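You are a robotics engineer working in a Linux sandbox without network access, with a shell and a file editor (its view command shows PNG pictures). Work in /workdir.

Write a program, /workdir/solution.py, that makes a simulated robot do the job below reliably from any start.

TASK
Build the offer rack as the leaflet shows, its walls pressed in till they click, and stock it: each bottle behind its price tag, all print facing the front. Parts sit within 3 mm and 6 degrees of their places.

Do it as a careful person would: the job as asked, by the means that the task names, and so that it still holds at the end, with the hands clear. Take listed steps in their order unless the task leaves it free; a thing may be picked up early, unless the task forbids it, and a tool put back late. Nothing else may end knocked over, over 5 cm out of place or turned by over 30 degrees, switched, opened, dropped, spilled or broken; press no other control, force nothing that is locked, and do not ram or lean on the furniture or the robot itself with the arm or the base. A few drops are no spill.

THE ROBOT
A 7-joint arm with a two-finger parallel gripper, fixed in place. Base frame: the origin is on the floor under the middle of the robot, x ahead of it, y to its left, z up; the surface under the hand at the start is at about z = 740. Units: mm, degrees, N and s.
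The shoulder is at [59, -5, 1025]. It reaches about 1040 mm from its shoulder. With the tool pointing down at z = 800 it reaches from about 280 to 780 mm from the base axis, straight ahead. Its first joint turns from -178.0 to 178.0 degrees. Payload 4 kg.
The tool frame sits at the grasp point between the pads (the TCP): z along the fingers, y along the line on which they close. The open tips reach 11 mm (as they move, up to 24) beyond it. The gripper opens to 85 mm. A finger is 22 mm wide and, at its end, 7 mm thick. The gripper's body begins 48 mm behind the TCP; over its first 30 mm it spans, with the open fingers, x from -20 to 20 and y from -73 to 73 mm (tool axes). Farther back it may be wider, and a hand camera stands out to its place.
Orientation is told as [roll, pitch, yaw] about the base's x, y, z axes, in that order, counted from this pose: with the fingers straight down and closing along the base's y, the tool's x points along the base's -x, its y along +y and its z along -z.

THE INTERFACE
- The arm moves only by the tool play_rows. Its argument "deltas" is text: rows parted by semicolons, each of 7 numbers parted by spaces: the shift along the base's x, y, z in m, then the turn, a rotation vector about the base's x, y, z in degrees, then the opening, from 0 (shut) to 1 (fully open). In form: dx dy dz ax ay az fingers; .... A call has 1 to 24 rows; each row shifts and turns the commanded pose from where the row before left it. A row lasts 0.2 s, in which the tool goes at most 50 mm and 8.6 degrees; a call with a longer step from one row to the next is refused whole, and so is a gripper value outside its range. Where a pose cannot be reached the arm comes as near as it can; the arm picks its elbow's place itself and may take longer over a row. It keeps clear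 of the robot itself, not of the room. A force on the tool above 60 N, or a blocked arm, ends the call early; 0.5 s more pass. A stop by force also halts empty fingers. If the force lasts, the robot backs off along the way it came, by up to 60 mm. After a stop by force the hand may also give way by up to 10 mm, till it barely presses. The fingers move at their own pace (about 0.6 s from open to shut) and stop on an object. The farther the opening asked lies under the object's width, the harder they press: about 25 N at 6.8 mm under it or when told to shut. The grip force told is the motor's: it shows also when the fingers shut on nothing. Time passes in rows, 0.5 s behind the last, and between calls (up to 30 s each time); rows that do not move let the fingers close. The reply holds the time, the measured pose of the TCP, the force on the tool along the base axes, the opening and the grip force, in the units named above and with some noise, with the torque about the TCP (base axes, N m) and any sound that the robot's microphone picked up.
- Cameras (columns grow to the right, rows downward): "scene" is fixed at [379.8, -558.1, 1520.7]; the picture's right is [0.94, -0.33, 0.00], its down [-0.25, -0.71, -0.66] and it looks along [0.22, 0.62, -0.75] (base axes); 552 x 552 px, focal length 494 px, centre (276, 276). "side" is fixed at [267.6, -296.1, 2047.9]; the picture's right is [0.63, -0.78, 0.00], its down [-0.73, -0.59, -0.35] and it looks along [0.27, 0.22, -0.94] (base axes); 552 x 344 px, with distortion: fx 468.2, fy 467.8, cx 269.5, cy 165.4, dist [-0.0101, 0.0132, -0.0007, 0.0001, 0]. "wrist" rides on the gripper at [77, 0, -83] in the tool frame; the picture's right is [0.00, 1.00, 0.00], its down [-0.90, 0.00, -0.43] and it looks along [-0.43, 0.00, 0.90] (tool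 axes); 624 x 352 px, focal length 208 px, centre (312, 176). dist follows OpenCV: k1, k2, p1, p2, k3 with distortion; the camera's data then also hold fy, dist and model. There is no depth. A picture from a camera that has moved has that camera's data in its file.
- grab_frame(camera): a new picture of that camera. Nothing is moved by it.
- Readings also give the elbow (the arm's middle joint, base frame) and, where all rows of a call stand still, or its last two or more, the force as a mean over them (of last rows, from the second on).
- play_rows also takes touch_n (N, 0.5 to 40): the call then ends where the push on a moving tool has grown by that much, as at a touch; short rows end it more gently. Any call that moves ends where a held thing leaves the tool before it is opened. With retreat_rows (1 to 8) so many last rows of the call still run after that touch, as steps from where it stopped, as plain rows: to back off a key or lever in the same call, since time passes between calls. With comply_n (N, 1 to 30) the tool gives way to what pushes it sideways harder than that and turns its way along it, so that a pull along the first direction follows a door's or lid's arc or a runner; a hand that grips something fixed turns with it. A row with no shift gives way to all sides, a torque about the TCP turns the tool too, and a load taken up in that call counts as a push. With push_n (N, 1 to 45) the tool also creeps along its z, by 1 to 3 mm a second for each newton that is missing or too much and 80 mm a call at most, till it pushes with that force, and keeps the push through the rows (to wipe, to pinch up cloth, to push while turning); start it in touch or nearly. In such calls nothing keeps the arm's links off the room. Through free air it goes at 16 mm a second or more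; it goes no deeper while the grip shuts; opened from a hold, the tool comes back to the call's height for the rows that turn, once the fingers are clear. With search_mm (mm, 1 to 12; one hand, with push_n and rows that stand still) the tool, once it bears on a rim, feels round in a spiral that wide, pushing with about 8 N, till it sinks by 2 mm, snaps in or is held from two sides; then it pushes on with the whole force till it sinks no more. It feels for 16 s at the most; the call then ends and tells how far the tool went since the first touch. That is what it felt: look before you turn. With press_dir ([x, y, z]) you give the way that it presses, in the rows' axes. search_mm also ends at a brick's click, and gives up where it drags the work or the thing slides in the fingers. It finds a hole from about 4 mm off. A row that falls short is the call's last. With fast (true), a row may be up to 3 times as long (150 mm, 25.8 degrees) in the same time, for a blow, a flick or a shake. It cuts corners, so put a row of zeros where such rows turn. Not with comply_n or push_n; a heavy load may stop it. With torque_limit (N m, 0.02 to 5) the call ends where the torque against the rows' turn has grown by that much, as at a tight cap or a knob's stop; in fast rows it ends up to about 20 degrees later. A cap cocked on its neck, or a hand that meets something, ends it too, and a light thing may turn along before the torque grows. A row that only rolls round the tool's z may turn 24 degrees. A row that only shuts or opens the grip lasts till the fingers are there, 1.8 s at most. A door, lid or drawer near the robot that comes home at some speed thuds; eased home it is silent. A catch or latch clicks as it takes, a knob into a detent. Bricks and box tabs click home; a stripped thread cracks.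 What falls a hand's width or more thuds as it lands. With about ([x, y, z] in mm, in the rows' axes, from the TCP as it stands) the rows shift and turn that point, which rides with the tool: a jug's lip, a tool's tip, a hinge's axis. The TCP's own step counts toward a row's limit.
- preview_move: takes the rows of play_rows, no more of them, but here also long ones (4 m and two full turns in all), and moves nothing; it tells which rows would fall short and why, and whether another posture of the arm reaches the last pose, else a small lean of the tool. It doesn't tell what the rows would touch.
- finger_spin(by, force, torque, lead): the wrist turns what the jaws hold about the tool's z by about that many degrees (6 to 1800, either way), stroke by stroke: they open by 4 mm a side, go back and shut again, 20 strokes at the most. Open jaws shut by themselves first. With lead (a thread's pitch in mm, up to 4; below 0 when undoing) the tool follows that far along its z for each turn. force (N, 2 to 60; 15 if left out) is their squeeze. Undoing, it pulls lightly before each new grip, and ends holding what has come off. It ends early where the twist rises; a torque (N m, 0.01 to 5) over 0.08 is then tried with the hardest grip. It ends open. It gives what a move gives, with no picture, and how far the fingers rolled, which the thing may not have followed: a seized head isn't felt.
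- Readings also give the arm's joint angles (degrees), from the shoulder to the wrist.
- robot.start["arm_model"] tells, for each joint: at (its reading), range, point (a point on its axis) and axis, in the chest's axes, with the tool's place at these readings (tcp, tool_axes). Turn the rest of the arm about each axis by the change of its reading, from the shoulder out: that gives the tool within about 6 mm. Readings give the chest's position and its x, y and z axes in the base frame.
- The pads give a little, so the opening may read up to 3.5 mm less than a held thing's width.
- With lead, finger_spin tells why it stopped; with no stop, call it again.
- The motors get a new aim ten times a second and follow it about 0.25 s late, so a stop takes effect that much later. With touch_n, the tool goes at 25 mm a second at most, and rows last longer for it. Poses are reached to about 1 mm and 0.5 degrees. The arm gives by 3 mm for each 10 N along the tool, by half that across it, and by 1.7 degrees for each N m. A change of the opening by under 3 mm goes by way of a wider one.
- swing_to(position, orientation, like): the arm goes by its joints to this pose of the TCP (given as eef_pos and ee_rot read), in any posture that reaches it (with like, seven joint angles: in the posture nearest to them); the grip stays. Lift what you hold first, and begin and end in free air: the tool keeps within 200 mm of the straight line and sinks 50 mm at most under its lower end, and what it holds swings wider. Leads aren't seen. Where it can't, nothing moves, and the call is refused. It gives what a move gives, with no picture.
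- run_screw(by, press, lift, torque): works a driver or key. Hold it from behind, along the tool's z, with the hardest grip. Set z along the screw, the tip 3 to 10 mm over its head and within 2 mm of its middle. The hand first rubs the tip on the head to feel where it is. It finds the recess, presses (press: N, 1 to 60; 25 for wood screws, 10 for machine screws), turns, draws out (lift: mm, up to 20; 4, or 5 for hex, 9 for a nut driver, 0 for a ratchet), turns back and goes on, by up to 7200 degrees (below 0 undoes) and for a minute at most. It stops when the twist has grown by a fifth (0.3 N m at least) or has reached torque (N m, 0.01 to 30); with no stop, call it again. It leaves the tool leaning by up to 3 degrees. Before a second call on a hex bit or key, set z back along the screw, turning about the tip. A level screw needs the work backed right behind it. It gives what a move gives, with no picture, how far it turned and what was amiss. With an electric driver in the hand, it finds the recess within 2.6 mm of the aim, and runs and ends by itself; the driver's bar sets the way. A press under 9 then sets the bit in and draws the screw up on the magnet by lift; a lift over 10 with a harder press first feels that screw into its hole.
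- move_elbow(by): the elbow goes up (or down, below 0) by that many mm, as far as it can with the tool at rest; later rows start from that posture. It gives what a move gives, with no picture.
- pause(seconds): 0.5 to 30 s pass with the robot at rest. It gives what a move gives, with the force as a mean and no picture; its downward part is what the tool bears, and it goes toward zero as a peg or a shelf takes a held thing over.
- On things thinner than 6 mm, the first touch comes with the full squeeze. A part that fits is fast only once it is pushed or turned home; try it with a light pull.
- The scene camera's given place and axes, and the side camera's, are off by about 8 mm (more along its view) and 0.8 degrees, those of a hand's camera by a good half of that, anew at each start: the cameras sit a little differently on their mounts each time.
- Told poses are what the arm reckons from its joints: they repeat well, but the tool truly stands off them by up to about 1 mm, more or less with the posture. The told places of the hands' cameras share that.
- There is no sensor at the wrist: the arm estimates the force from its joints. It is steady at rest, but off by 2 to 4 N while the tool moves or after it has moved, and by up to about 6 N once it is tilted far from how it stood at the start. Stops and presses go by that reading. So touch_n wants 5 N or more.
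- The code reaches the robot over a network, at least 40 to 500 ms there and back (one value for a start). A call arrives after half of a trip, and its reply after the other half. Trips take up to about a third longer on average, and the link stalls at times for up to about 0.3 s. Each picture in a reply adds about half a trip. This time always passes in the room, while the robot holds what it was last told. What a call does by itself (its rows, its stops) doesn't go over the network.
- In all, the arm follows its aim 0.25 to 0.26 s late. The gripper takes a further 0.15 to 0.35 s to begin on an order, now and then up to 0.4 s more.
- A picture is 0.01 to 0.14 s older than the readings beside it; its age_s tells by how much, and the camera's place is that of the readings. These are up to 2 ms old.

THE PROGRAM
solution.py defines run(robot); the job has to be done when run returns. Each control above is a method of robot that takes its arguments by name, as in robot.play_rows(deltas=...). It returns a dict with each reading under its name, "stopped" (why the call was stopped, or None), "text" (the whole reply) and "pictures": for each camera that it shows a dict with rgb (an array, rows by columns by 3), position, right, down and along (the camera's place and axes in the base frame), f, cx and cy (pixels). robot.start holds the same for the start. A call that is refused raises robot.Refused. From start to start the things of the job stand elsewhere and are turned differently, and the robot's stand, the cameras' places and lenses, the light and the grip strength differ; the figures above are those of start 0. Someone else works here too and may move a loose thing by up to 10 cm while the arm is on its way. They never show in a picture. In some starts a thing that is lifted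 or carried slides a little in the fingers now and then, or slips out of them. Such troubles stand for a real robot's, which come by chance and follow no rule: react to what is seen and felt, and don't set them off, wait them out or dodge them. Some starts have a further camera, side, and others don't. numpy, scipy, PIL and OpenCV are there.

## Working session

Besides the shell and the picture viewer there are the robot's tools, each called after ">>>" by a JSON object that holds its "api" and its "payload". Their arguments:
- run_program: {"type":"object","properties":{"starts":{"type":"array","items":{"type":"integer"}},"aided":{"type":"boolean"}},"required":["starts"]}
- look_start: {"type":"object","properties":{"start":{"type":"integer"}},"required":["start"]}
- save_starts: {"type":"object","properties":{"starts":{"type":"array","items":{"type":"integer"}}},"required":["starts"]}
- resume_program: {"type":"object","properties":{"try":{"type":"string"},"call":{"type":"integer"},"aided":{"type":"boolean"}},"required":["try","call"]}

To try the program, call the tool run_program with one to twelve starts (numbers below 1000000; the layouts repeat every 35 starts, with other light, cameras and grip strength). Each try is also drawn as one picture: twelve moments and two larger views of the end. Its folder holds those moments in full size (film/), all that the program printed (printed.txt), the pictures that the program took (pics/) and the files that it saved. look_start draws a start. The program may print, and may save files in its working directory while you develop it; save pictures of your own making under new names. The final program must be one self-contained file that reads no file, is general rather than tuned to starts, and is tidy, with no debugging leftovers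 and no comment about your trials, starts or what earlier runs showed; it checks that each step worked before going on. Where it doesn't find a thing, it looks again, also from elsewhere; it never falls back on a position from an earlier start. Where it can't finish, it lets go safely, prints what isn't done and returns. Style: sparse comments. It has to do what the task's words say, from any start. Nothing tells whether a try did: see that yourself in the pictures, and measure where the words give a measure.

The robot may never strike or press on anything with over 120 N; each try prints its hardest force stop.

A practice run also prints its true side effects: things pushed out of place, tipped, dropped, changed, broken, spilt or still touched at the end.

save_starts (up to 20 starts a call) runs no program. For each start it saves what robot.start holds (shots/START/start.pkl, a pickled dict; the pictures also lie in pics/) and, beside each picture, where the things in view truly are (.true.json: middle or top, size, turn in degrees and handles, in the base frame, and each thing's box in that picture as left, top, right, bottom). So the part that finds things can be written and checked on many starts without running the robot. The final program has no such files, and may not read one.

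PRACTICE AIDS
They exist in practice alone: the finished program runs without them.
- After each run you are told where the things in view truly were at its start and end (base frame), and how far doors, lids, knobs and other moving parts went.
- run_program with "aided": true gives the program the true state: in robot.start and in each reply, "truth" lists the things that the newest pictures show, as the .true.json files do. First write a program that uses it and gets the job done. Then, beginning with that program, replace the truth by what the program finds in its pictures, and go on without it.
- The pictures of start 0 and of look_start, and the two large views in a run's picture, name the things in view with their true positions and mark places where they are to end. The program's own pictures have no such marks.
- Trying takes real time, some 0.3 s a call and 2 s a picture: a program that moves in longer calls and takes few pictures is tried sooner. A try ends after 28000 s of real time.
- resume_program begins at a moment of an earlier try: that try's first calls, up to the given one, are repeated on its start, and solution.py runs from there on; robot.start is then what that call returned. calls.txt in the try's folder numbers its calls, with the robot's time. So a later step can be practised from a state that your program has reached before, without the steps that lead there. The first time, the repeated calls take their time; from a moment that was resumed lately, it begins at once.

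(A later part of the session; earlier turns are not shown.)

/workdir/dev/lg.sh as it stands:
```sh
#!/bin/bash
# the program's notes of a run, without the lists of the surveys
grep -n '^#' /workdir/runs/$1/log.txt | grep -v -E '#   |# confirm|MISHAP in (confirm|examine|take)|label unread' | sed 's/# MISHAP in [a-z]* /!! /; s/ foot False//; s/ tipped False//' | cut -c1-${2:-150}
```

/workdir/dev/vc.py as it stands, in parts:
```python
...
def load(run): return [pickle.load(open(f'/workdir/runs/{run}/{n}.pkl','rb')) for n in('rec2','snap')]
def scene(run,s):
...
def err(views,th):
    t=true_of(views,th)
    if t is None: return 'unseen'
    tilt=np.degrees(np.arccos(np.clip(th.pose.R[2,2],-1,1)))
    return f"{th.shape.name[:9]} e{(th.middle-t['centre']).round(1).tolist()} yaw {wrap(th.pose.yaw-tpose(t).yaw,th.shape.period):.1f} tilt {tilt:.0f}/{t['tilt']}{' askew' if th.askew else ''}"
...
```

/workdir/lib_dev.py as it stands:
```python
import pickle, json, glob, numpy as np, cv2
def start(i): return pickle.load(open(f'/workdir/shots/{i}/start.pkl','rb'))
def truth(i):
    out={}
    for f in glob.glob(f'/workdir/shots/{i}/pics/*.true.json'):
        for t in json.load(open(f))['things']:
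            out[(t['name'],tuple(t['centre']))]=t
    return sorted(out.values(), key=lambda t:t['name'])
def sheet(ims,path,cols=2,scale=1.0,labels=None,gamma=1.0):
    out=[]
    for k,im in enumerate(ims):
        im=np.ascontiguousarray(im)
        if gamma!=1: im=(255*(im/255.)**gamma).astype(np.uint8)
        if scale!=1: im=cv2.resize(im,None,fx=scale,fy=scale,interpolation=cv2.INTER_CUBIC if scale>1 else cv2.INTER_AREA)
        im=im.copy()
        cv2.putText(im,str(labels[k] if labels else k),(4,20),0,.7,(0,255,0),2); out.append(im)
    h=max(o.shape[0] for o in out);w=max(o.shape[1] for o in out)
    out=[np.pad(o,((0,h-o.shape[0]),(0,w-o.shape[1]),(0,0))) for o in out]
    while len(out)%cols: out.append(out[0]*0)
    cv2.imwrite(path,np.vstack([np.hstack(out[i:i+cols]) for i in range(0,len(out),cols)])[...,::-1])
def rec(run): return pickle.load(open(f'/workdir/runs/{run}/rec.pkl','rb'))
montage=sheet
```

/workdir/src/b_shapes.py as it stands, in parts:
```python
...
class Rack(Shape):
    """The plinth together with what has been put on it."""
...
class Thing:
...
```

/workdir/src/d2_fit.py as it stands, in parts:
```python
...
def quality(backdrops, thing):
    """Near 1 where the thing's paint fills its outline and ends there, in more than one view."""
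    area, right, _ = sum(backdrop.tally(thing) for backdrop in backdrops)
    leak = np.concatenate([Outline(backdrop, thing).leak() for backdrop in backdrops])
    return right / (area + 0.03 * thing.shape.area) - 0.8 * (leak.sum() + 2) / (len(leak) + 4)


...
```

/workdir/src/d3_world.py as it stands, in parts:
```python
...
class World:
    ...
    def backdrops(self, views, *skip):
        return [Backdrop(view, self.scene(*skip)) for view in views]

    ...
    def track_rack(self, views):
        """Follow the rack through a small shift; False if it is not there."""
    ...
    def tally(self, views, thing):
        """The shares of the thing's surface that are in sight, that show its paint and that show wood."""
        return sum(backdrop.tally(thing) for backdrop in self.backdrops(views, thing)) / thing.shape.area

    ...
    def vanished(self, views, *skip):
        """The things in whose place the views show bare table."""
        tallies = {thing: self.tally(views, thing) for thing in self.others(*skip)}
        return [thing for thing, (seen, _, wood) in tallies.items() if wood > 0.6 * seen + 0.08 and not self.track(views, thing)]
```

>>> {"api": "run_program", "payload": {"starts": [121,126,127,128,129,130,131,132,134,135], "aided": true}}

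```text
start 121: the program ran to its end; ended at 2104 s after 1038 calls; force stops 0; side effects: none; picture: runs/017_start121/film.png
truly, at the start (base frame, mm): rack plinth middle [739.0, 227.0, 751.0], turned -101.0 degrees; brown price tag middle [496.0, -73.0, 758.0], turned -64.0 degrees; small iron bottle middle [581.0, 26.0, 782.0], turned 89.0 degrees; small iron bottle middle [770.0, -97.0, 782.0], turned -134.0 degrees; purple price tag middle [451.0, 95.0, 758.0], turned 101.0 degrees; small lutein bottle middle [653.0, -116.0, 782.0], turned -87.0 degrees; small lutein bottle middle [739.0, 16.0, 782.0], turned -112.0 degrees; grey divider middle [502.0, 334.0, 768.0], turned -87.0 degrees; grey divider middle [572.0, 379.0, 768.0], turned -88.0 degrees; grey divider middle [482.0, 480.0, 768.0], turned -114.0 degrees; blue front fence middle [537.0, 149.0, 762.0], turned -92.0 degrees; red header board middle [705.0, 431.0, 834.0], turned -71.0 degrees
truly, at the end (base frame, mm): rack plinth middle [739.0, 227.0, 751.0], turned -101.0 degrees; brown price tag middle [676.0, 269.0, 770.0], turned -101.0 degrees; small iron bottle middle [779.0, 250.0, 805.0], turned -100.0 degrees; small iron bottle middle [725.0, 259.0, 805.0], turned -99.0 degrees; purple price tag middle [665.0, 211.0, 770.0], turned -101.0 degrees; small lutein bottle middle [766.0, 192.0, 805.0], turned -99.0 degrees; small lutein bottle middle [714.0, 203.0, 805.0], turned -102.0 degrees; grey divider middle [735.0, 168.0, 780.0], turned 79.0 degrees; grey divider middle [757.0, 283.0, 780.0], turned 79.0 degrees; grey divider middle [746.0, 226.0, 780.0], turned 79.0 degrees; blue front fence middle [692.0, 236.0, 774.0], turned -101.0 degrees; red header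 board middle [801.0, 215.0, 846.0], turned -101.0 degrees
the front fence slipped out of the fingers
the front fence slipped out of the fingers
the front fence slipped out of the fingers
the divider slipped out of the fingers
the divider slipped out of the fingers
the divider slipped out of the fingers
the divider did not go into its place
the divider slipped out of the fingers
the iron price tag slipped out of the fingers
the lutein price tag slipped out of the fingers
the iron bottle is not where it was
the iron bottle slipped out of the fingers
the plinth is not where it was
the lutein bottle slipped out of the fingers
The rack is built and stocked.
offs 0.7/0 0.5/0 0.9/1 1.0/2 1.4/2 1.4/-1 walls 0.8 real 2010 cpu 141 pics 232

start 126: the program ran to its end; ended at 1794 s after 694 calls; force stops 0; side effects: none; picture: runs/017_start126/film.png
truly, at the start (base frame, mm): rack plinth middle [497.0, 224.0, 751.0], turned -13.0 degrees; brown price tag middle [462.0, -41.0, 758.0], turned -104.0 degrees; small iron bottle middle [663.0, 176.0, 782.0], turned -153.0 degrees; small iron bottle middle [748.0, 43.0, 782.0], turned 15.0 degrees; purple price tag middle [421.0, 25.0, 758.0], turned -88.0 degrees; small lutein bottle middle [536.0, 9.0, 782.0], turned -87.0 degrees; small lutein bottle middle [609.0, 77.0, 782.0], turned -90.0 degrees; grey divider middle [484.0, 405.0, 768.0], turned -81.0 degrees; grey divider middle [480.0, 357.0, 768.0], turned -94.0 degrees; grey divider middle [483.0, 471.0, 768.0], turned -113.0 degrees; blue front fence middle [656.0, 316.0, 762.0], turned 91.0 degrees; red header board middle [705.0, 367.0, 834.0], turned -97.0 degrees; short post middle [534.0, -240.0, 784.0], turned -90.0 degrees;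 long post middle [619.0, -240.0, 809.0], turned -90.0 degrees; brass bearing middle [444.0, -240.0, 745.0], turned 90.0 degrees; round offer sign middle [714.0, -240.0, 762.0], turned -90.0 degrees
truly, at the end (base frame, mm): rack plinth middle [497.0, 224.0, 751.0], turned -13.0 degrees; brown price tag middle [453.0, 163.0, 770.0], turned -13.0 degrees; small iron bottle middle [477.0, 263.0, 805.0], turned -12.0 degrees; small iron bottle middle [464.0, 212.0, 805.0], turned -13.0 degrees; purple price tag middle [511.0, 150.0, 770.0], turned -13.0 degrees; small lutein bottle middle [534.0, 251.0, 805.0], turned -10.0 degrees; small lutein bottle middle [523.0, 199.0, 805.0], turned -13.0 degrees; grey divider middle [499.0, 231.0, 780.0], turned 167.0 degrees; grey divider middle [556.0, 218.0, 780.0], turned 167.0 degrees; grey divider middle [441.0, 244.0, 780.0], turned -13.0 degrees; blue front fence middle [487.0, 177.0, 774.0], turned -13.0 degrees; red header board middle [511.0, 285.0, 846.0], turned -13.0 degrees
the divider slipped out of the fingers
the divider slipped out of the fingers
the lutein price tag slipped out of the fingers
the iron bottle slipped out of the fingers
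a pose is out of reach
the lutein bottle is not where it was
The rack is built and stocked.
offs 0.4/0 0.8/0 1.7/1 0.6/0 0.7/3 1.8/0 walls 0.9 real 1680 cpu 141 pics 152

start 127: the program ran to its end; ended at 1455 s after 679 calls; force stops 0; side effects: none; picture: runs/017_start127/film.png
truly, at the start (base frame, mm): rack plinth middle [561.0, 197.0, 751.0], turned 177.0 degrees; brown price tag middle [411.0, -81.0, 758.0], turned -13.0 degrees; small iron bottle middle [479.0, 21.0, 782.0], turned -96.0 degrees; small iron bottle middle [607.0, -82.0, 782.0], turned -103.0 degrees; purple price tag middle [423.0, 148.0, 758.0], turned -116.0 degrees; small lutein bottle middle [522.0, -87.0, 782.0], turned -134.0 degrees; small lutein bottle middle [576.0, 8.0, 782.0], turned 38.0 degrees; grey divider middle [393.0, 281.0, 768.0], turned -114.0 degrees; grey divider middle [452.0, 402.0, 768.0], turned -99.0 degrees; grey divider middle [531.0, 519.0, 768.0], turned -100.0 degrees; blue front fence middle [602.0, 378.0, 762.0], turned 91.0 degrees; red header board middle [740.0, 390.0, 834.0], turned -95.0 degrees; short post middle [484.0, -290.0, 784.0], turned -90.0 degrees; long post middle [569.0, -290.0, 809.0], turned -90.0 degrees; brass bearing middle [394.0, -290.0, 745.0], turned 90.0 degrees; leaflet middle [835.0, 65.0, 873.0], turned -95.0 degrees
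truly, at the end (base frame, mm): rack plinth middle [559.0, 197.0, 751.0], turned 177.0 degrees; brown price tag middle [592.0, 264.0, 770.0], turned 177.0 degrees; small iron bottle middle [592.0, 215.0, 805.0], turned 178.0 degrees; small iron bottle middle [587.0, 160.0, 805.0], turned 176.0 degrees; purple price tag middle [533.0, 267.0, 770.0], turned 177.0 degrees; small lutein bottle middle [531.0, 218.0, 805.0], turned 178.0 degrees; small lutein bottle middle [529.0, 164.0, 805.0], turned 180.0 degrees; grey divider middle [500.0, 192.0, 780.0], turned -3.0 degrees; grey divider middle [559.0, 189.0, 780.0], turned -3.0 degrees; grey divider middle [618.0, 186.0, 780.0], turned 177.0 degrees; blue front fence middle [562.0, 245.0, 774.0], turned -3.0 degrees; red header board middle [556.0, 134.0, 846.0], turned 177.0 degrees
the header board slipped out of the fingers
the plinth is not where it was
the plinth is not where it was
the iron price tag slipped out of the fingers
the lutein price tag slipped out of the fingers
The rack is built and stocked.
offs 0.6/0 0.7/0 1.2/-1 2.6/1 1.4/3 0.7/1 walls 0.7 real 1413 cpu 117 pics 152

start 128: the program ran to its end; ended at 1563 s after 693 calls; force stops 0; side effects: none; picture: runs/017_start128/film.png
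truly, at the start (base frame, mm): rack plinth middle [549.0, 171.0, 751.0], turned 87.0 degrees; brown price tag middle [293.0, -74.0, 758.0], turned -104.0 degrees; small iron bottle middle [422.0, -34.0, 782.0], turned 72.0 degrees; small iron bottle middle [536.0, -130.0, 782.0], turned -122.0 degrees; purple price tag middle [339.0, -70.0, 758.0], turned -89.0 degrees; small lutein bottle middle [416.0, -120.0, 782.0], turned -147.0 degrees; small lutein bottle middle [637.0, 24.0, 782.0], turned -113.0 degrees; grey divider middle [362.0, 283.0, 768.0], turned -108.0 degrees; grey divider middle [365.0, 365.0, 768.0], turned -82.0 degrees; grey divider middle [341.0, 421.0, 768.0], turned -98.0 degrees; blue front fence middle [500.0, 341.0, 762.0], turned -78.0 degrees; red header board middle [575.0, 351.0, 834.0], turned -107.0 degrees; long post middle [519.0, -340.0, 809.0], turned -90.0 degrees; short post middle [434.0, -340.0, 784.0], turned -90.0 degrees; round offer sign middle [614.0, -340.0, 762.0], turned -90.0 degrees; brass bearing middle [344.0, -340.0, 745.0], turned 90.0 degrees
truly, at the end (base frame, mm): rack plinth middle [548.0, 171.0, 751.0], turned 87.0 degrees; brown price tag middle [615.0, 138.0, 770.0], turned 86.0 degrees; small iron bottle middle [512.0, 143.0, 805.0], turned 87.0 degrees; small iron bottle middle [566.0, 138.0, 805.0], turned 88.0 degrees; purple price tag middle [618.0, 196.0, 770.0], turned 87.0 degrees; small lutein bottle middle [568.0, 199.0, 805.0], turned 86.0 degrees; small lutein bottle middle [516.0, 202.0, 805.0], turned 87.0 degrees; grey divider middle [544.0, 230.0, 780.0], turned 87.0 degrees; grey divider middle [540.0, 172.0, 780.0], turned -93.0 degrees; grey divider middle [537.0, 113.0,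 780.0], turned -93.0 degrees; blue front fence middle [596.0, 168.0, 774.0], turned 87.0 degrees; red header board middle [485.0, 175.0, 846.0], turned 87.0 degrees; leaflet middle [803.0, 19.0, 873.0], turned -86.0 degrees
the front fence slipped out of the fingers
the divider slipped out of the fingers
the divider is not where it was
the divider slipped out of the fingers
the plinth is not where it was
The rack is built and stocked.
offs 0.6/-1 1.1/0 0.6/0 2.6/1 1.1/0 1.2/-1 walls 0.8 real 1508 cpu 110 pics 152

start 129: the program ran to its end; ended at 2120 s after 831 calls; force stops 0; side effects: none; picture: runs/017_start129/film.png
truly, at the start (base frame, mm): rack plinth middle [559.0, 349.0, 751.0], turned 21.0 degrees; brown price tag middle [479.0, 24.0, 758.0], turned -61.0 degrees; small iron bottle middle [516.0, 159.0, 782.0], turned -69.0 degrees; small iron bottle middle [765.0, 185.0, 782.0], turned -40.0 degrees; purple price tag middle [582.0, 185.0, 758.0], turned -84.0 degrees; small lutein bottle middle [560.0, 40.0, 782.0], turned -99.0 degrees; small lutein bottle middle [659.0, 141.0, 782.0], turned -100.0 degrees; grey divider middle [431.0, 484.0, 768.0], turned -93.0 degrees; grey divider middle [474.0, 527.0, 768.0], turned -91.0 degrees; grey divider middle [431.0, 582.0, 768.0], turned -92.0 degrees; blue front fence middle [739.0, 600.0, 762.0], turned 174.0 degrees; red header board middle [727.0, 500.0, 834.0], turned -70.0 degrees
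truly, at the end (base frame, mm): rack plinth middle [559.0, 350.0, 751.0], turned 21.0 degrees; brown price tag middle [556.0, 275.0, 770.0], turned 21.0 degrees; small iron bottle middle [537.0, 320.0, 805.0], turned 22.0 degrees; small iron bottle middle [520.0, 371.0, 805.0], turned 21.0 degrees; purple price tag middle [611.0, 295.0, 770.0], turned 21.0 degrees; small lutein bottle middle [575.0, 392.0, 805.0], turned 21.0 degrees; small lutein bottle middle [594.0, 342.0, 805.0], turned 21.0 degrees; grey divider middle [501.0, 336.0, 780.0], turned 21.0 degrees; grey divider middle [612.0, 378.0, 780.0], turned -159.0 degrees; grey divider middle [557.0, 357.0, 780.0], turned 21.0 degrees; blue front fence middle [576.0, 305.0, 774.0], turned -159.0 degrees; red header board middle [537.0, 409.0, 846.0], turned 21.0 degrees; short post middle [534.0, -140.0, 784.0], turned -90.0 degrees; brass bearing middle [444.0, -140.0, 745.0], turned 90.0 degrees; long post middle [619.0, -140.0, 809.0], turned -90.0 degrees
the front fence slipped out of the fingers
the front fence slipped out of the fingers
the front fence slipped out of the fingers
the divider did not go into its place
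the divider slipped out of the fingers
the iron bottle slipped out of the fingers
the lutein bottle slipped out of the fingers
the plinth is not where it was
the plinth is not where it was
The rack is built and stocked.
offs 0.3/0 1.0/0 1.2/0 2.0/1 1.2/0 0.8/0 walls 0.8 real 1973 cpu 139 pics 183

start 130: the program ran to its end; ended at 1573 s after 616 calls; force stops 0; side effects: none; picture: runs/017_start130/film.png
truly, at the start (base frame, mm): rack plinth middle [561.0, 254.0, 751.0], turned -120.0 degrees; brown price tag middle [411.0, -21.0, 758.0], turned 53.0 degrees; small iron bottle middle [401.0, 180.0, 782.0], turned -176.0 degrees; small iron bottle middle [581.0, -23.0, 782.0], turned -142.0 degrees; purple price tag middle [372.0, 75.0, 758.0], turned -61.0 degrees; small lutein bottle middle [491.0, -30.0, 782.0], turned -119.0 degrees; small lutein bottle middle [593.0, 75.0, 782.0], turned -87.0 degrees; grey divider middle [489.0, 400.0, 768.0], turned -88.0 degrees; grey divider middle [414.0, 464.0, 768.0], turned -75.0 degrees; grey divider middle [413.0, 542.0, 768.0], turned -67.0 degrees; blue front fence middle [601.0, 544.0, 762.0], turned -84.0 degrees; red header board middle [664.0, 454.0, 834.0], turned -69.0 degrees
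truly, at the end (base frame, mm): rack plinth middle [561.0, 254.0, 751.0], turned -120.0 degrees; brown price tag middle [517.0, 314.0, 770.0], turned -121.0 degrees; small iron bottle middle [607.0, 263.0, 805.0], turned -119.0 degrees; small iron bottle middle [559.0, 288.0, 805.0], turned -118.0 degrees; purple price tag middle [487.0, 263.0, 770.0], turned -121.0 degrees; small lutein bottle middle [577.0, 212.0, 805.0], turned -122.0 degrees; small lutein bottle middle [531.0, 239.0, 805.0], turned -121.0 degrees; grey divider middle [568.0, 250.0, 780.0], turned 60.0 degrees; grey divider middle [598.0, 301.0, 780.0], turned -120.0 degrees; grey divider middle [538.0, 199.0, 780.0], turned -120.0 degrees; blue front fence middle [520.0, 278.0, 774.0], turned -120.0 degrees; red header board middle [616.0, 222.0, 846.0], turned -120.0 degrees
the front fence slipped out of the fingers
the front fence slipped out of the fingers
the divider slipped out of the fingers
the iron bottle slipped out of the fingers
The rack is built and stocked.
offs 1.2/-1 0.7/-1 1.6/1 1.4/2 1.3/-2 1.9/-1 walls 1.1 real 1446 cpu 90 pics 136

start 131: the program ran to its end; ended at 1228 s after 572 calls; force stops 0; side effects: none; picture: runs/017_start131/film.png
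truly, at the start (base frame, mm): rack plinth middle [611.0, 315.0, 751.0], turned -72.0 degrees; brown price tag middle [354.0, -2.0, 758.0], turned -88.0 degrees; small iron bottle middle [455.0, 116.0, 782.0], turned -97.0 degrees; small iron bottle middle [687.0, 73.0, 782.0], turned -106.0 degrees; purple price tag middle [393.0, 140.0, 758.0], turned -59.0 degrees; small lutein bottle middle [526.0, 3.0, 782.0], turned -114.0 degrees; small lutein bottle middle [538.0, 113.0, 782.0], turned 29.0 degrees; grey divider middle [399.0, 405.0, 768.0], turned -76.0 degrees; grey divider middle [383.0, 509.0, 768.0], turned -76.0 degrees; grey divider middle [441.0, 605.0, 768.0], turned -57.0 degrees; blue front fence middle [418.0, 261.0, 762.0], turned 113.0 degrees; red header board middle [600.0, 575.0, 834.0], turned -108.0 degrees; leaflet middle [857.0, 360.0, 873.0], turned -85.0 degrees
truly, at the end (base frame, mm): rack plinth middle [611.0, 315.0, 751.0], turned -72.0 degrees; brown price tag middle [536.0, 321.0, 770.0], turned -72.0 degrees; small iron bottle middle [584.0, 337.0, 805.0], turned -70.0 degrees; small iron bottle middle [634.0, 354.0, 805.0], turned -71.0 degrees; purple price tag middle [554.0, 265.0, 770.0], turned -72.0 degrees; small lutein bottle middle [600.0, 282.0, 805.0], turned -71.0 degrees; small lutein bottle middle [653.0, 299.0, 805.0], turned -72.0 degrees; grey divider middle [618.0, 317.0, 780.0], turned 108.0 degrees; grey divider middle [636.0, 261.0, 780.0], turned 108.0 degrees; grey divider middle [599.0, 373.0, 780.0], turned -72.0 degrees; blue front fence middle [565.0, 300.0, 774.0], turned 108.0 degrees; red header board middle [671.0, 334.0, 846.0], turned -72.0 degrees; short post middle [484.0, -190.0,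 784.0], turned -90.0 degrees; long post middle [569.0, -190.0, 809.0], turned -90.0 degrees
the header board slipped out of the fingers
the front fence slipped out of the fingers
the plinth is not where it was
the lutein bottle slipped out of the fingers
The rack is built and stocked.
offs 0.7/0 0.6/0 0.9/1 0.8/2 1.5/0 2.0/1 walls 1.0 real 1170 cpu 86 pics 125

start 132: the program ran to its end; ended at 1911 s after 632 calls; force stops 0; side effects: none; picture: runs/017_start132/film.png
truly, at the start (base frame, mm): rack plinth middle [396.0, 179.0, 751.0], turned -30.0 degrees; brown price tag middle [409.0, -61.0, 758.0], turned -66.0 degrees; small iron bottle middle [391.0, 21.0, 782.0], turned -76.0 degrees; small iron bottle middle [572.0, -56.0, 782.0], turned -122.0 degrees; purple price tag middle [314.0, -19.0, 758.0], turned 88.0 degrees; small lutein bottle middle [481.0, -66.0, 782.0], turned -139.0 degrees; small lutein bottle middle [556.0, 25.0, 782.0], turned -163.0 degrees; grey divider middle [460.0, 339.0, 768.0], turned -79.0 degrees; grey divider middle [329.0, 382.0, 768.0], turned -80.0 degrees; grey divider middle [489.0, 452.0, 768.0], turned -123.0 degrees; blue front fence middle [539.0, 164.0, 762.0], turned -90.0 degrees; red header board middle [598.0, 414.0, 834.0], turned -72.0 degrees; long post middle [519.0, -290.0, 809.0], turned -90.0 degrees; leaflet middle [729.0, 105.0, 873.0], turned -93.0 degrees; short post middle [434.0, -290.0, 784.0], turned -90.0 degrees; round offer sign middle [614.0, -290.0, 762.0], turned -90.0 degrees
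truly, at the end (base frame, mm): rack plinth middle [396.0, 179.0, 751.0], turned -30.0 degrees; brown price tag middle [409.0, -61.0, 758.0], turned -66.0 degrees; small iron bottle middle [391.0, 21.0, 782.0], turned -76.0 degrees; small iron bottle middle [572.0, -56.0, 782.0], turned -122.0 degrees; purple price tag middle [314.0, -19.0, 758.0], turned 88.0 degrees; small lutein bottle middle [481.0, -66.0, 782.0], turned -139.0 degrees; small lutein bottle middle [556.0, 25.0, 782.0], turned -163.0 degrees; grey divider middle [460.0, 339.0, 768.0], turned -79.0 degrees; grey divider middle [329.0, 382.0, 768.0], turned -80.0 degrees; grey divider middle [489.0, 452.0, 768.0], turned -123.0 degrees; blue front fence middle [481.0, -63.0, 847.0], turned 150.0 degrees; red header board middle [427.0, 233.0, 846.0], turned -30.0 degrees; leaflet middle [729.0, 105.0, 873.0], turned -93.0 degrees
the front fence slipped out of the fingers
the front fence slipped out of the fingers
no front fence was found
no front fence was found
no front fence was found
no front fence was found
no front fence was found
no front fence was found
no front fence was found
no front fence was found
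no front fence was found
no front fence was found
no front fence was found
the front fence is not where it was
no front fence was found
no front fence was found
no front fence was found
no front fence was found
no front fence was found
no front fence was found
no front fence was found
no front fence was found
Not in place: front fence, divider, divider, divider, iron price tag, lutein price tag, iron bottle, iron bottle, lutein bottle, lutein bottle
offs 208.4/-36 143.8/118 203.9/-46 160.4/-46 207.0/-133 190.5/-133 walls 239.5 real 2080 cpu 587 pics 274

start 134: the program ran to its end; ended at 1434 s after 648 calls; force stops 0; side effects: none; picture: runs/017_start134/film.png
truly, at the start (base frame, mm): rack plinth middle [597.0, 269.0, 751.0], turned 73.0 degrees; brown price tag middle [394.0, -8.0, 758.0], turned -119.0 degrees; small iron bottle middle [441.0, 230.0, 782.0], turned -53.0 degrees; small iron bottle middle [647.0, 26.0, 782.0], turned -138.0 degrees; purple price tag middle [440.0, 95.0, 758.0], turned -102.0 degrees; small lutein bottle middle [545.0, 19.0, 782.0], turned -91.0 degrees; small lutein bottle middle [539.0, 116.0, 782.0], turned -85.0 degrees; grey divider middle [475.0, 423.0, 768.0], turned -70.0 degrees; grey divider middle [459.0, 484.0, 768.0], turned -103.0 degrees; grey divider middle [406.0, 566.0, 768.0], turned -114.0 degrees; blue front fence middle [407.0, 326.0, 762.0], turned -145.0 degrees; red header board middle [625.0, 512.0, 834.0], turned -95.0 degrees
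truly, at the end (base frame, mm): rack plinth middle [597.0, 269.0, 751.0], turned 73.0 degrees; brown price tag middle [654.0, 221.0, 770.0], turned 73.0 degrees; small iron bottle middle [606.0, 236.0, 805.0], turned 74.0 degrees; small iron bottle middle [556.0, 251.0, 805.0], turned 73.0 degrees; purple price tag middle [671.0, 276.0, 770.0], turned 73.0 degrees; small lutein bottle middle [572.0, 308.0, 805.0], turned 71.0 degrees; small lutein bottle middle [625.0, 291.0, 805.0], turned 72.0 degrees; grey divider middle [607.0, 327.0, 780.0], turned 73.0 degrees; grey divider middle [572.0, 215.0, 780.0], turned 73.0 degrees; grey divider middle [590.0, 271.0, 780.0], turned 73.0 degrees; blue front fence middle [643.0, 255.0, 774.0], turned -107.0 degrees; red header board middle [537.0, 287.0, 846.0], turned 73.0 degrees; short post middle [484.0, -190.0, 784.0], turned -90.0 degrees; long post middle [569.0, -190.0, 809.0], turned -90.0 degrees
the lutein price tag slipped out of the fingers
the lutein bottle slipped out of the fingers
the lutein bottle slipped out of the fingers
the lutein bottle slipped out of the fingers
The rack is built and stocked.
offs 0.7/0 1.3/0 0.8/0 1.5/1 1.1/-2 1.0/-1 walls 0.9 real 1426 cpu 107 pics 128

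start 135: the program ran to its end; ended at 1683 s after 837 calls; force stops 0; side effects: none; picture: runs/017_start135/film.png
truly, at the start (base frame, mm): rack plinth middle [601.0, 245.0, 751.0], turned 109.0 degrees; brown price tag middle [420.0, -71.0, 758.0], turned -102.0 degrees; small iron bottle middle [538.0, 92.0, 782.0], turned 124.0 degrees; small iron bottle middle [676.0, -35.0, 782.0], turned 56.0 degrees; purple price tag middle [415.0, 31.0, 758.0], turned -90.0 degrees; small lutein bottle middle [577.0, -56.0, 782.0], turned -104.0 degrees; small lutein bottle middle [768.0, 155.0, 782.0], turned -95.0 degrees; grey divider middle [468.0, 383.0, 768.0], turned -75.0 degrees; grey divider middle [509.0, 465.0, 768.0], turned -99.0 degrees; grey divider middle [536.0, 526.0, 768.0], turned -115.0 degrees; blue front fence middle [764.0, 366.0, 762.0], turned -116.0 degrees; red header board middle [633.0, 504.0, 834.0], turned -92.0 degrees; short post middle [534.0, -240.0, 784.0], turned -90.0 degrees; long post middle [619.0, -240.0, 809.0], turned -90.0 degrees; brass bearing middle [444.0, -240.0, 745.0], turned 90.0 degrees
truly, at the end (base frame, mm): rack plinth middle [600.0, 245.0, 751.0], turned 110.0 degrees; brown price tag middle [675.0, 241.0, 770.0], turned 110.0 degrees; small iron bottle middle [628.0, 226.0, 805.0], turned 110.0 degrees; small iron bottle middle [579.0, 206.0, 805.0], turned 109.0 degrees; purple price tag middle [656.0, 296.0, 770.0], turned 109.0 degrees; small lutein bottle middle [610.0, 280.0, 805.0], turned 108.0 degrees; small lutein bottle middle [558.0, 261.0, 805.0], turned 110.0 degrees; grey divider middle [593.0, 243.0, 780.0], turned -70.0 degrees; grey divider middle [613.0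, 187.0, 780.0], turned -70.0 degrees; grey divider middle [573.0, 298.0, 780.0], turned 110.0 degrees; blue front fence middle [645.0, 262.0, 774.0], turned 110.0 degrees; red header board middle [541.0, 224.0, 846.0], turned 110.0 degrees
the divider slipped out of the fingers
the fingers met something above the divider
the divider is not where it was
the divider is not where it was
the divider did not go into its place
the iron price tag slipped out of the fingers
the iron price tag slipped out of the fingers
The rack is built and stocked.
offs 0.1/0 1.1/-1 1.5/-1 2.2/0 0.7/0 1.9/-2 walls 1.0 real 1661 cpu 127 pics 182
```

```bash
cd /workdir; dev/lg.sh 017_start132 140 | cut -d: -f2- | sed -n '5,26p'; cat > /tmp/t1.py <<'EOF'
exec(open('/workdir/dev/vc.py').read())
import glob
X=[]
for run in sorted(os.path.basename(r) for r in glob.glob('/workdir/runs/017*') if '132' not in r):
    SN=load(run)[1]
    for s in SN:
        if s['kind']=='confirm' and s['held'] is not None or s['kind']=='confirm' and s['things'][s['thing']][0]=='plinth':
            w,V,th,held=scene(run,s);ok=w.track_rack(V);rack=[w.plinth]+[t for t in w.seated if t.shape.clicks];T=Thing(Rack(rack[1:]),w.plinth.pose)
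            b=w.backdrops(V,*rack);t=sum(x.tally(T) for x in b)/T.shape.area
            X.append((round(float((t[1]-2*t[2])/t[0]),2),round(float(quality(b,T)),2),run[-3:],s['call'],t.round(3).tolist(),err(V,th),[x.shape.name for x in w.vanished(V,held)]))
X.sort();print(len(X),*X[:9],sep='\n')
EOF
OMP_NUM_THREADS=1 timeout 560 python3 /tmp/t1.py; grep -B4 'MISHAP in confirm the plinth' runs/017_start1*/log.txt | grep -E 'PIC|<' | grep -B1 PIC | grep '<' | cut -c6-100
```

```text
# examined 2 front fence at [539, 165, 762] e[0.1, 0.8, 0.0] yaw -0.3 tilt 0/0
# took front fence lean 8 cost 0.0 gap 22
# DROP front fence play_rows row 2 of 8 hold lean 8 from [539.0, 165.0, 740.0]
!! the front fence slipped out of the fingers
# found 6 missing [] 
# examined 2 front fence at [519, 167, 744] e[0.6, 0.6, 0.4] yaw -0.1 tilt 97/98
# examined 2 lutein bottle at [482, -66, 782] e[0.5, 0.3, 0.5] yaw 0.0 tilt 0/0
# took front fence lean 90 cost 2.9 gap 24 foot True
# examined 2 front fence at [482, -66, 847] e[-0.3, 0.3, 0.0] yaw 0.1 tilt 0/0
# took front fence lean 8 cost 0.0 gap 22
# DROP front fence play_rows row 2 of 8 hold lean 8 from [482.0, -65.0, 825.0]
!! the front fence slipped out of the fingers
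# found 6 missing ['lutein bottle', 'front fence', 'iron price tag'] 
# found 12 missing ['lutein bottle', 'front fence'] 
!! no front fence was found
# found 6 missing ['front fence'] 
# found 12 missing ['lutein bottle', 'front fence'] 
!! no front fence was found
# found 6 missing ['lutein bottle', 'front fence'] 
# found 12 missing ['lutein bottle', 'front fence'] 
!! no front fence was found
# found 6 missing ['front fence'] 
107
(0.19, 0.22, '128', 551, [0.056, 0.022, 0.006], 'plinth e[0.5, 0.9, 0.0] yaw -0.1 tilt 0/0', [])
(0.24, 0.31, '129', 674, [0.058, 0.031, 0.008], 'plinth e[0.3, -0.3, 0.0] yaw -0.2 tilt 0/0', [])
(0.35, 0.34, '129', 719, [0.06, 0.034, 0.006], 'plinth e[0.6, -0.4, 0.0] yaw -0.2 tilt 0/0', [])
(0.42, 0.39, '131', 375, [0.064, 0.04, 0.006], 'plinth e[-1.4, -0.6, 0.0] yaw -0.1 tilt 0/0', [])
(0.5, 0.39, '121', 871, [0.053, 0.037, 0.005], 'plinth e[-2.1, -0.3, 0.0] yaw 0.2 tilt 0/0', [])
(0.58, 0.36, '130', 543, [0.049, 0.031, 0.001], 'plinth e[0.6, 0.4, 0.0] yaw -0.5 tilt 0/0', [])
(0.6, 0.4, '121', 941, [0.053, 0.038, 0.003], 'plinth e[-2.5, 0.6, 0.0] yaw 0.2 tilt 0/0', [])
(0.61, 0.26, '127', 642, [0.06, 0.038, 0.0], 'plinth e[-0.3, 0.5, 0.0] yaw 0.2 tilt 0/0', [])
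(0.66, 0.48, '134', 593, [0.071, 0.054, 0.004], 'plinth e[-0.3, 0.2, 0.0] yaw -0.3 tilt 0/0', [])
017_start121/log.txt-869 t1754.1 follow<travel<travel<carry_to<perform  [738.6, 196.6, 944.2] [
017_start127/log.txt-52 t147.1 swing<travel<travel<views_from<examine  [526.9, 193.3, 938.3] [1
017_start127/log.txt-54 t149.3 follow<go<travel<travel  [565.9, 357.3, 908.2] [0.0, -0.1, 177.0
017_start127/log.txt-81 t221.4 follow<go<travel<travel  [634.1, 314.9, 831.3] [3.0, 0.0, -54.6]
017_start128/log.txt-549 t1214.4 follow<go<travel<travel  [544.4, 201.9, 945.2] [0.0, 30.1, -3.
017_start129/log.txt-672 t1677.0 follow<travel<travel<carry_to<perform  [584.8, 366.5, 945.2] [
017_start129/log.txt-717 t1809.3 follow<travel<travel<carry_to<perform  [585.1, 366.7, 945.1] [
017_start131/log.txt-373 t736.0 follow<travel<travel<carry_to<perform  [625.6, 287.7, 945.4] [0
```

```bash
cd /workdir && ls && wc -l src/*.py && cat build.sh
```

```text
build.sh
build_exp.sh
build_true.sh
dev
lib_dev.py
pics
runs
shots
solution.py
src
src_old
src_old2
src_old3
src_old4
src_old5
start0
   143 src/a_geometry.py
   267 src/b_shapes.py
   106 src/c_kin.py
   135 src/d1_view.py
   240 src/d2_fit.py
   361 src/d3_world.py
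   536 src/e_plan.py
   166 src/f_arm.py
   354 src/g_job.py
  2308 total
#!/bin/bash
# usage: build.sh [dev|stress]
cd /workdir
cat src/{a_geometry,b_shapes,c_kin,d1_view,d2_fit,d3_world,e_plan,f_arm,g_job}.py > solution.py
[ -n "$1" ] && cat dev/spy.py >> solution.py
[ "$1" = stress ] && cat dev/stress.py >> solution.py
python3 -c "compile(open('solution.py').read(),'solution.py','exec')" && wc -l solution.py
```

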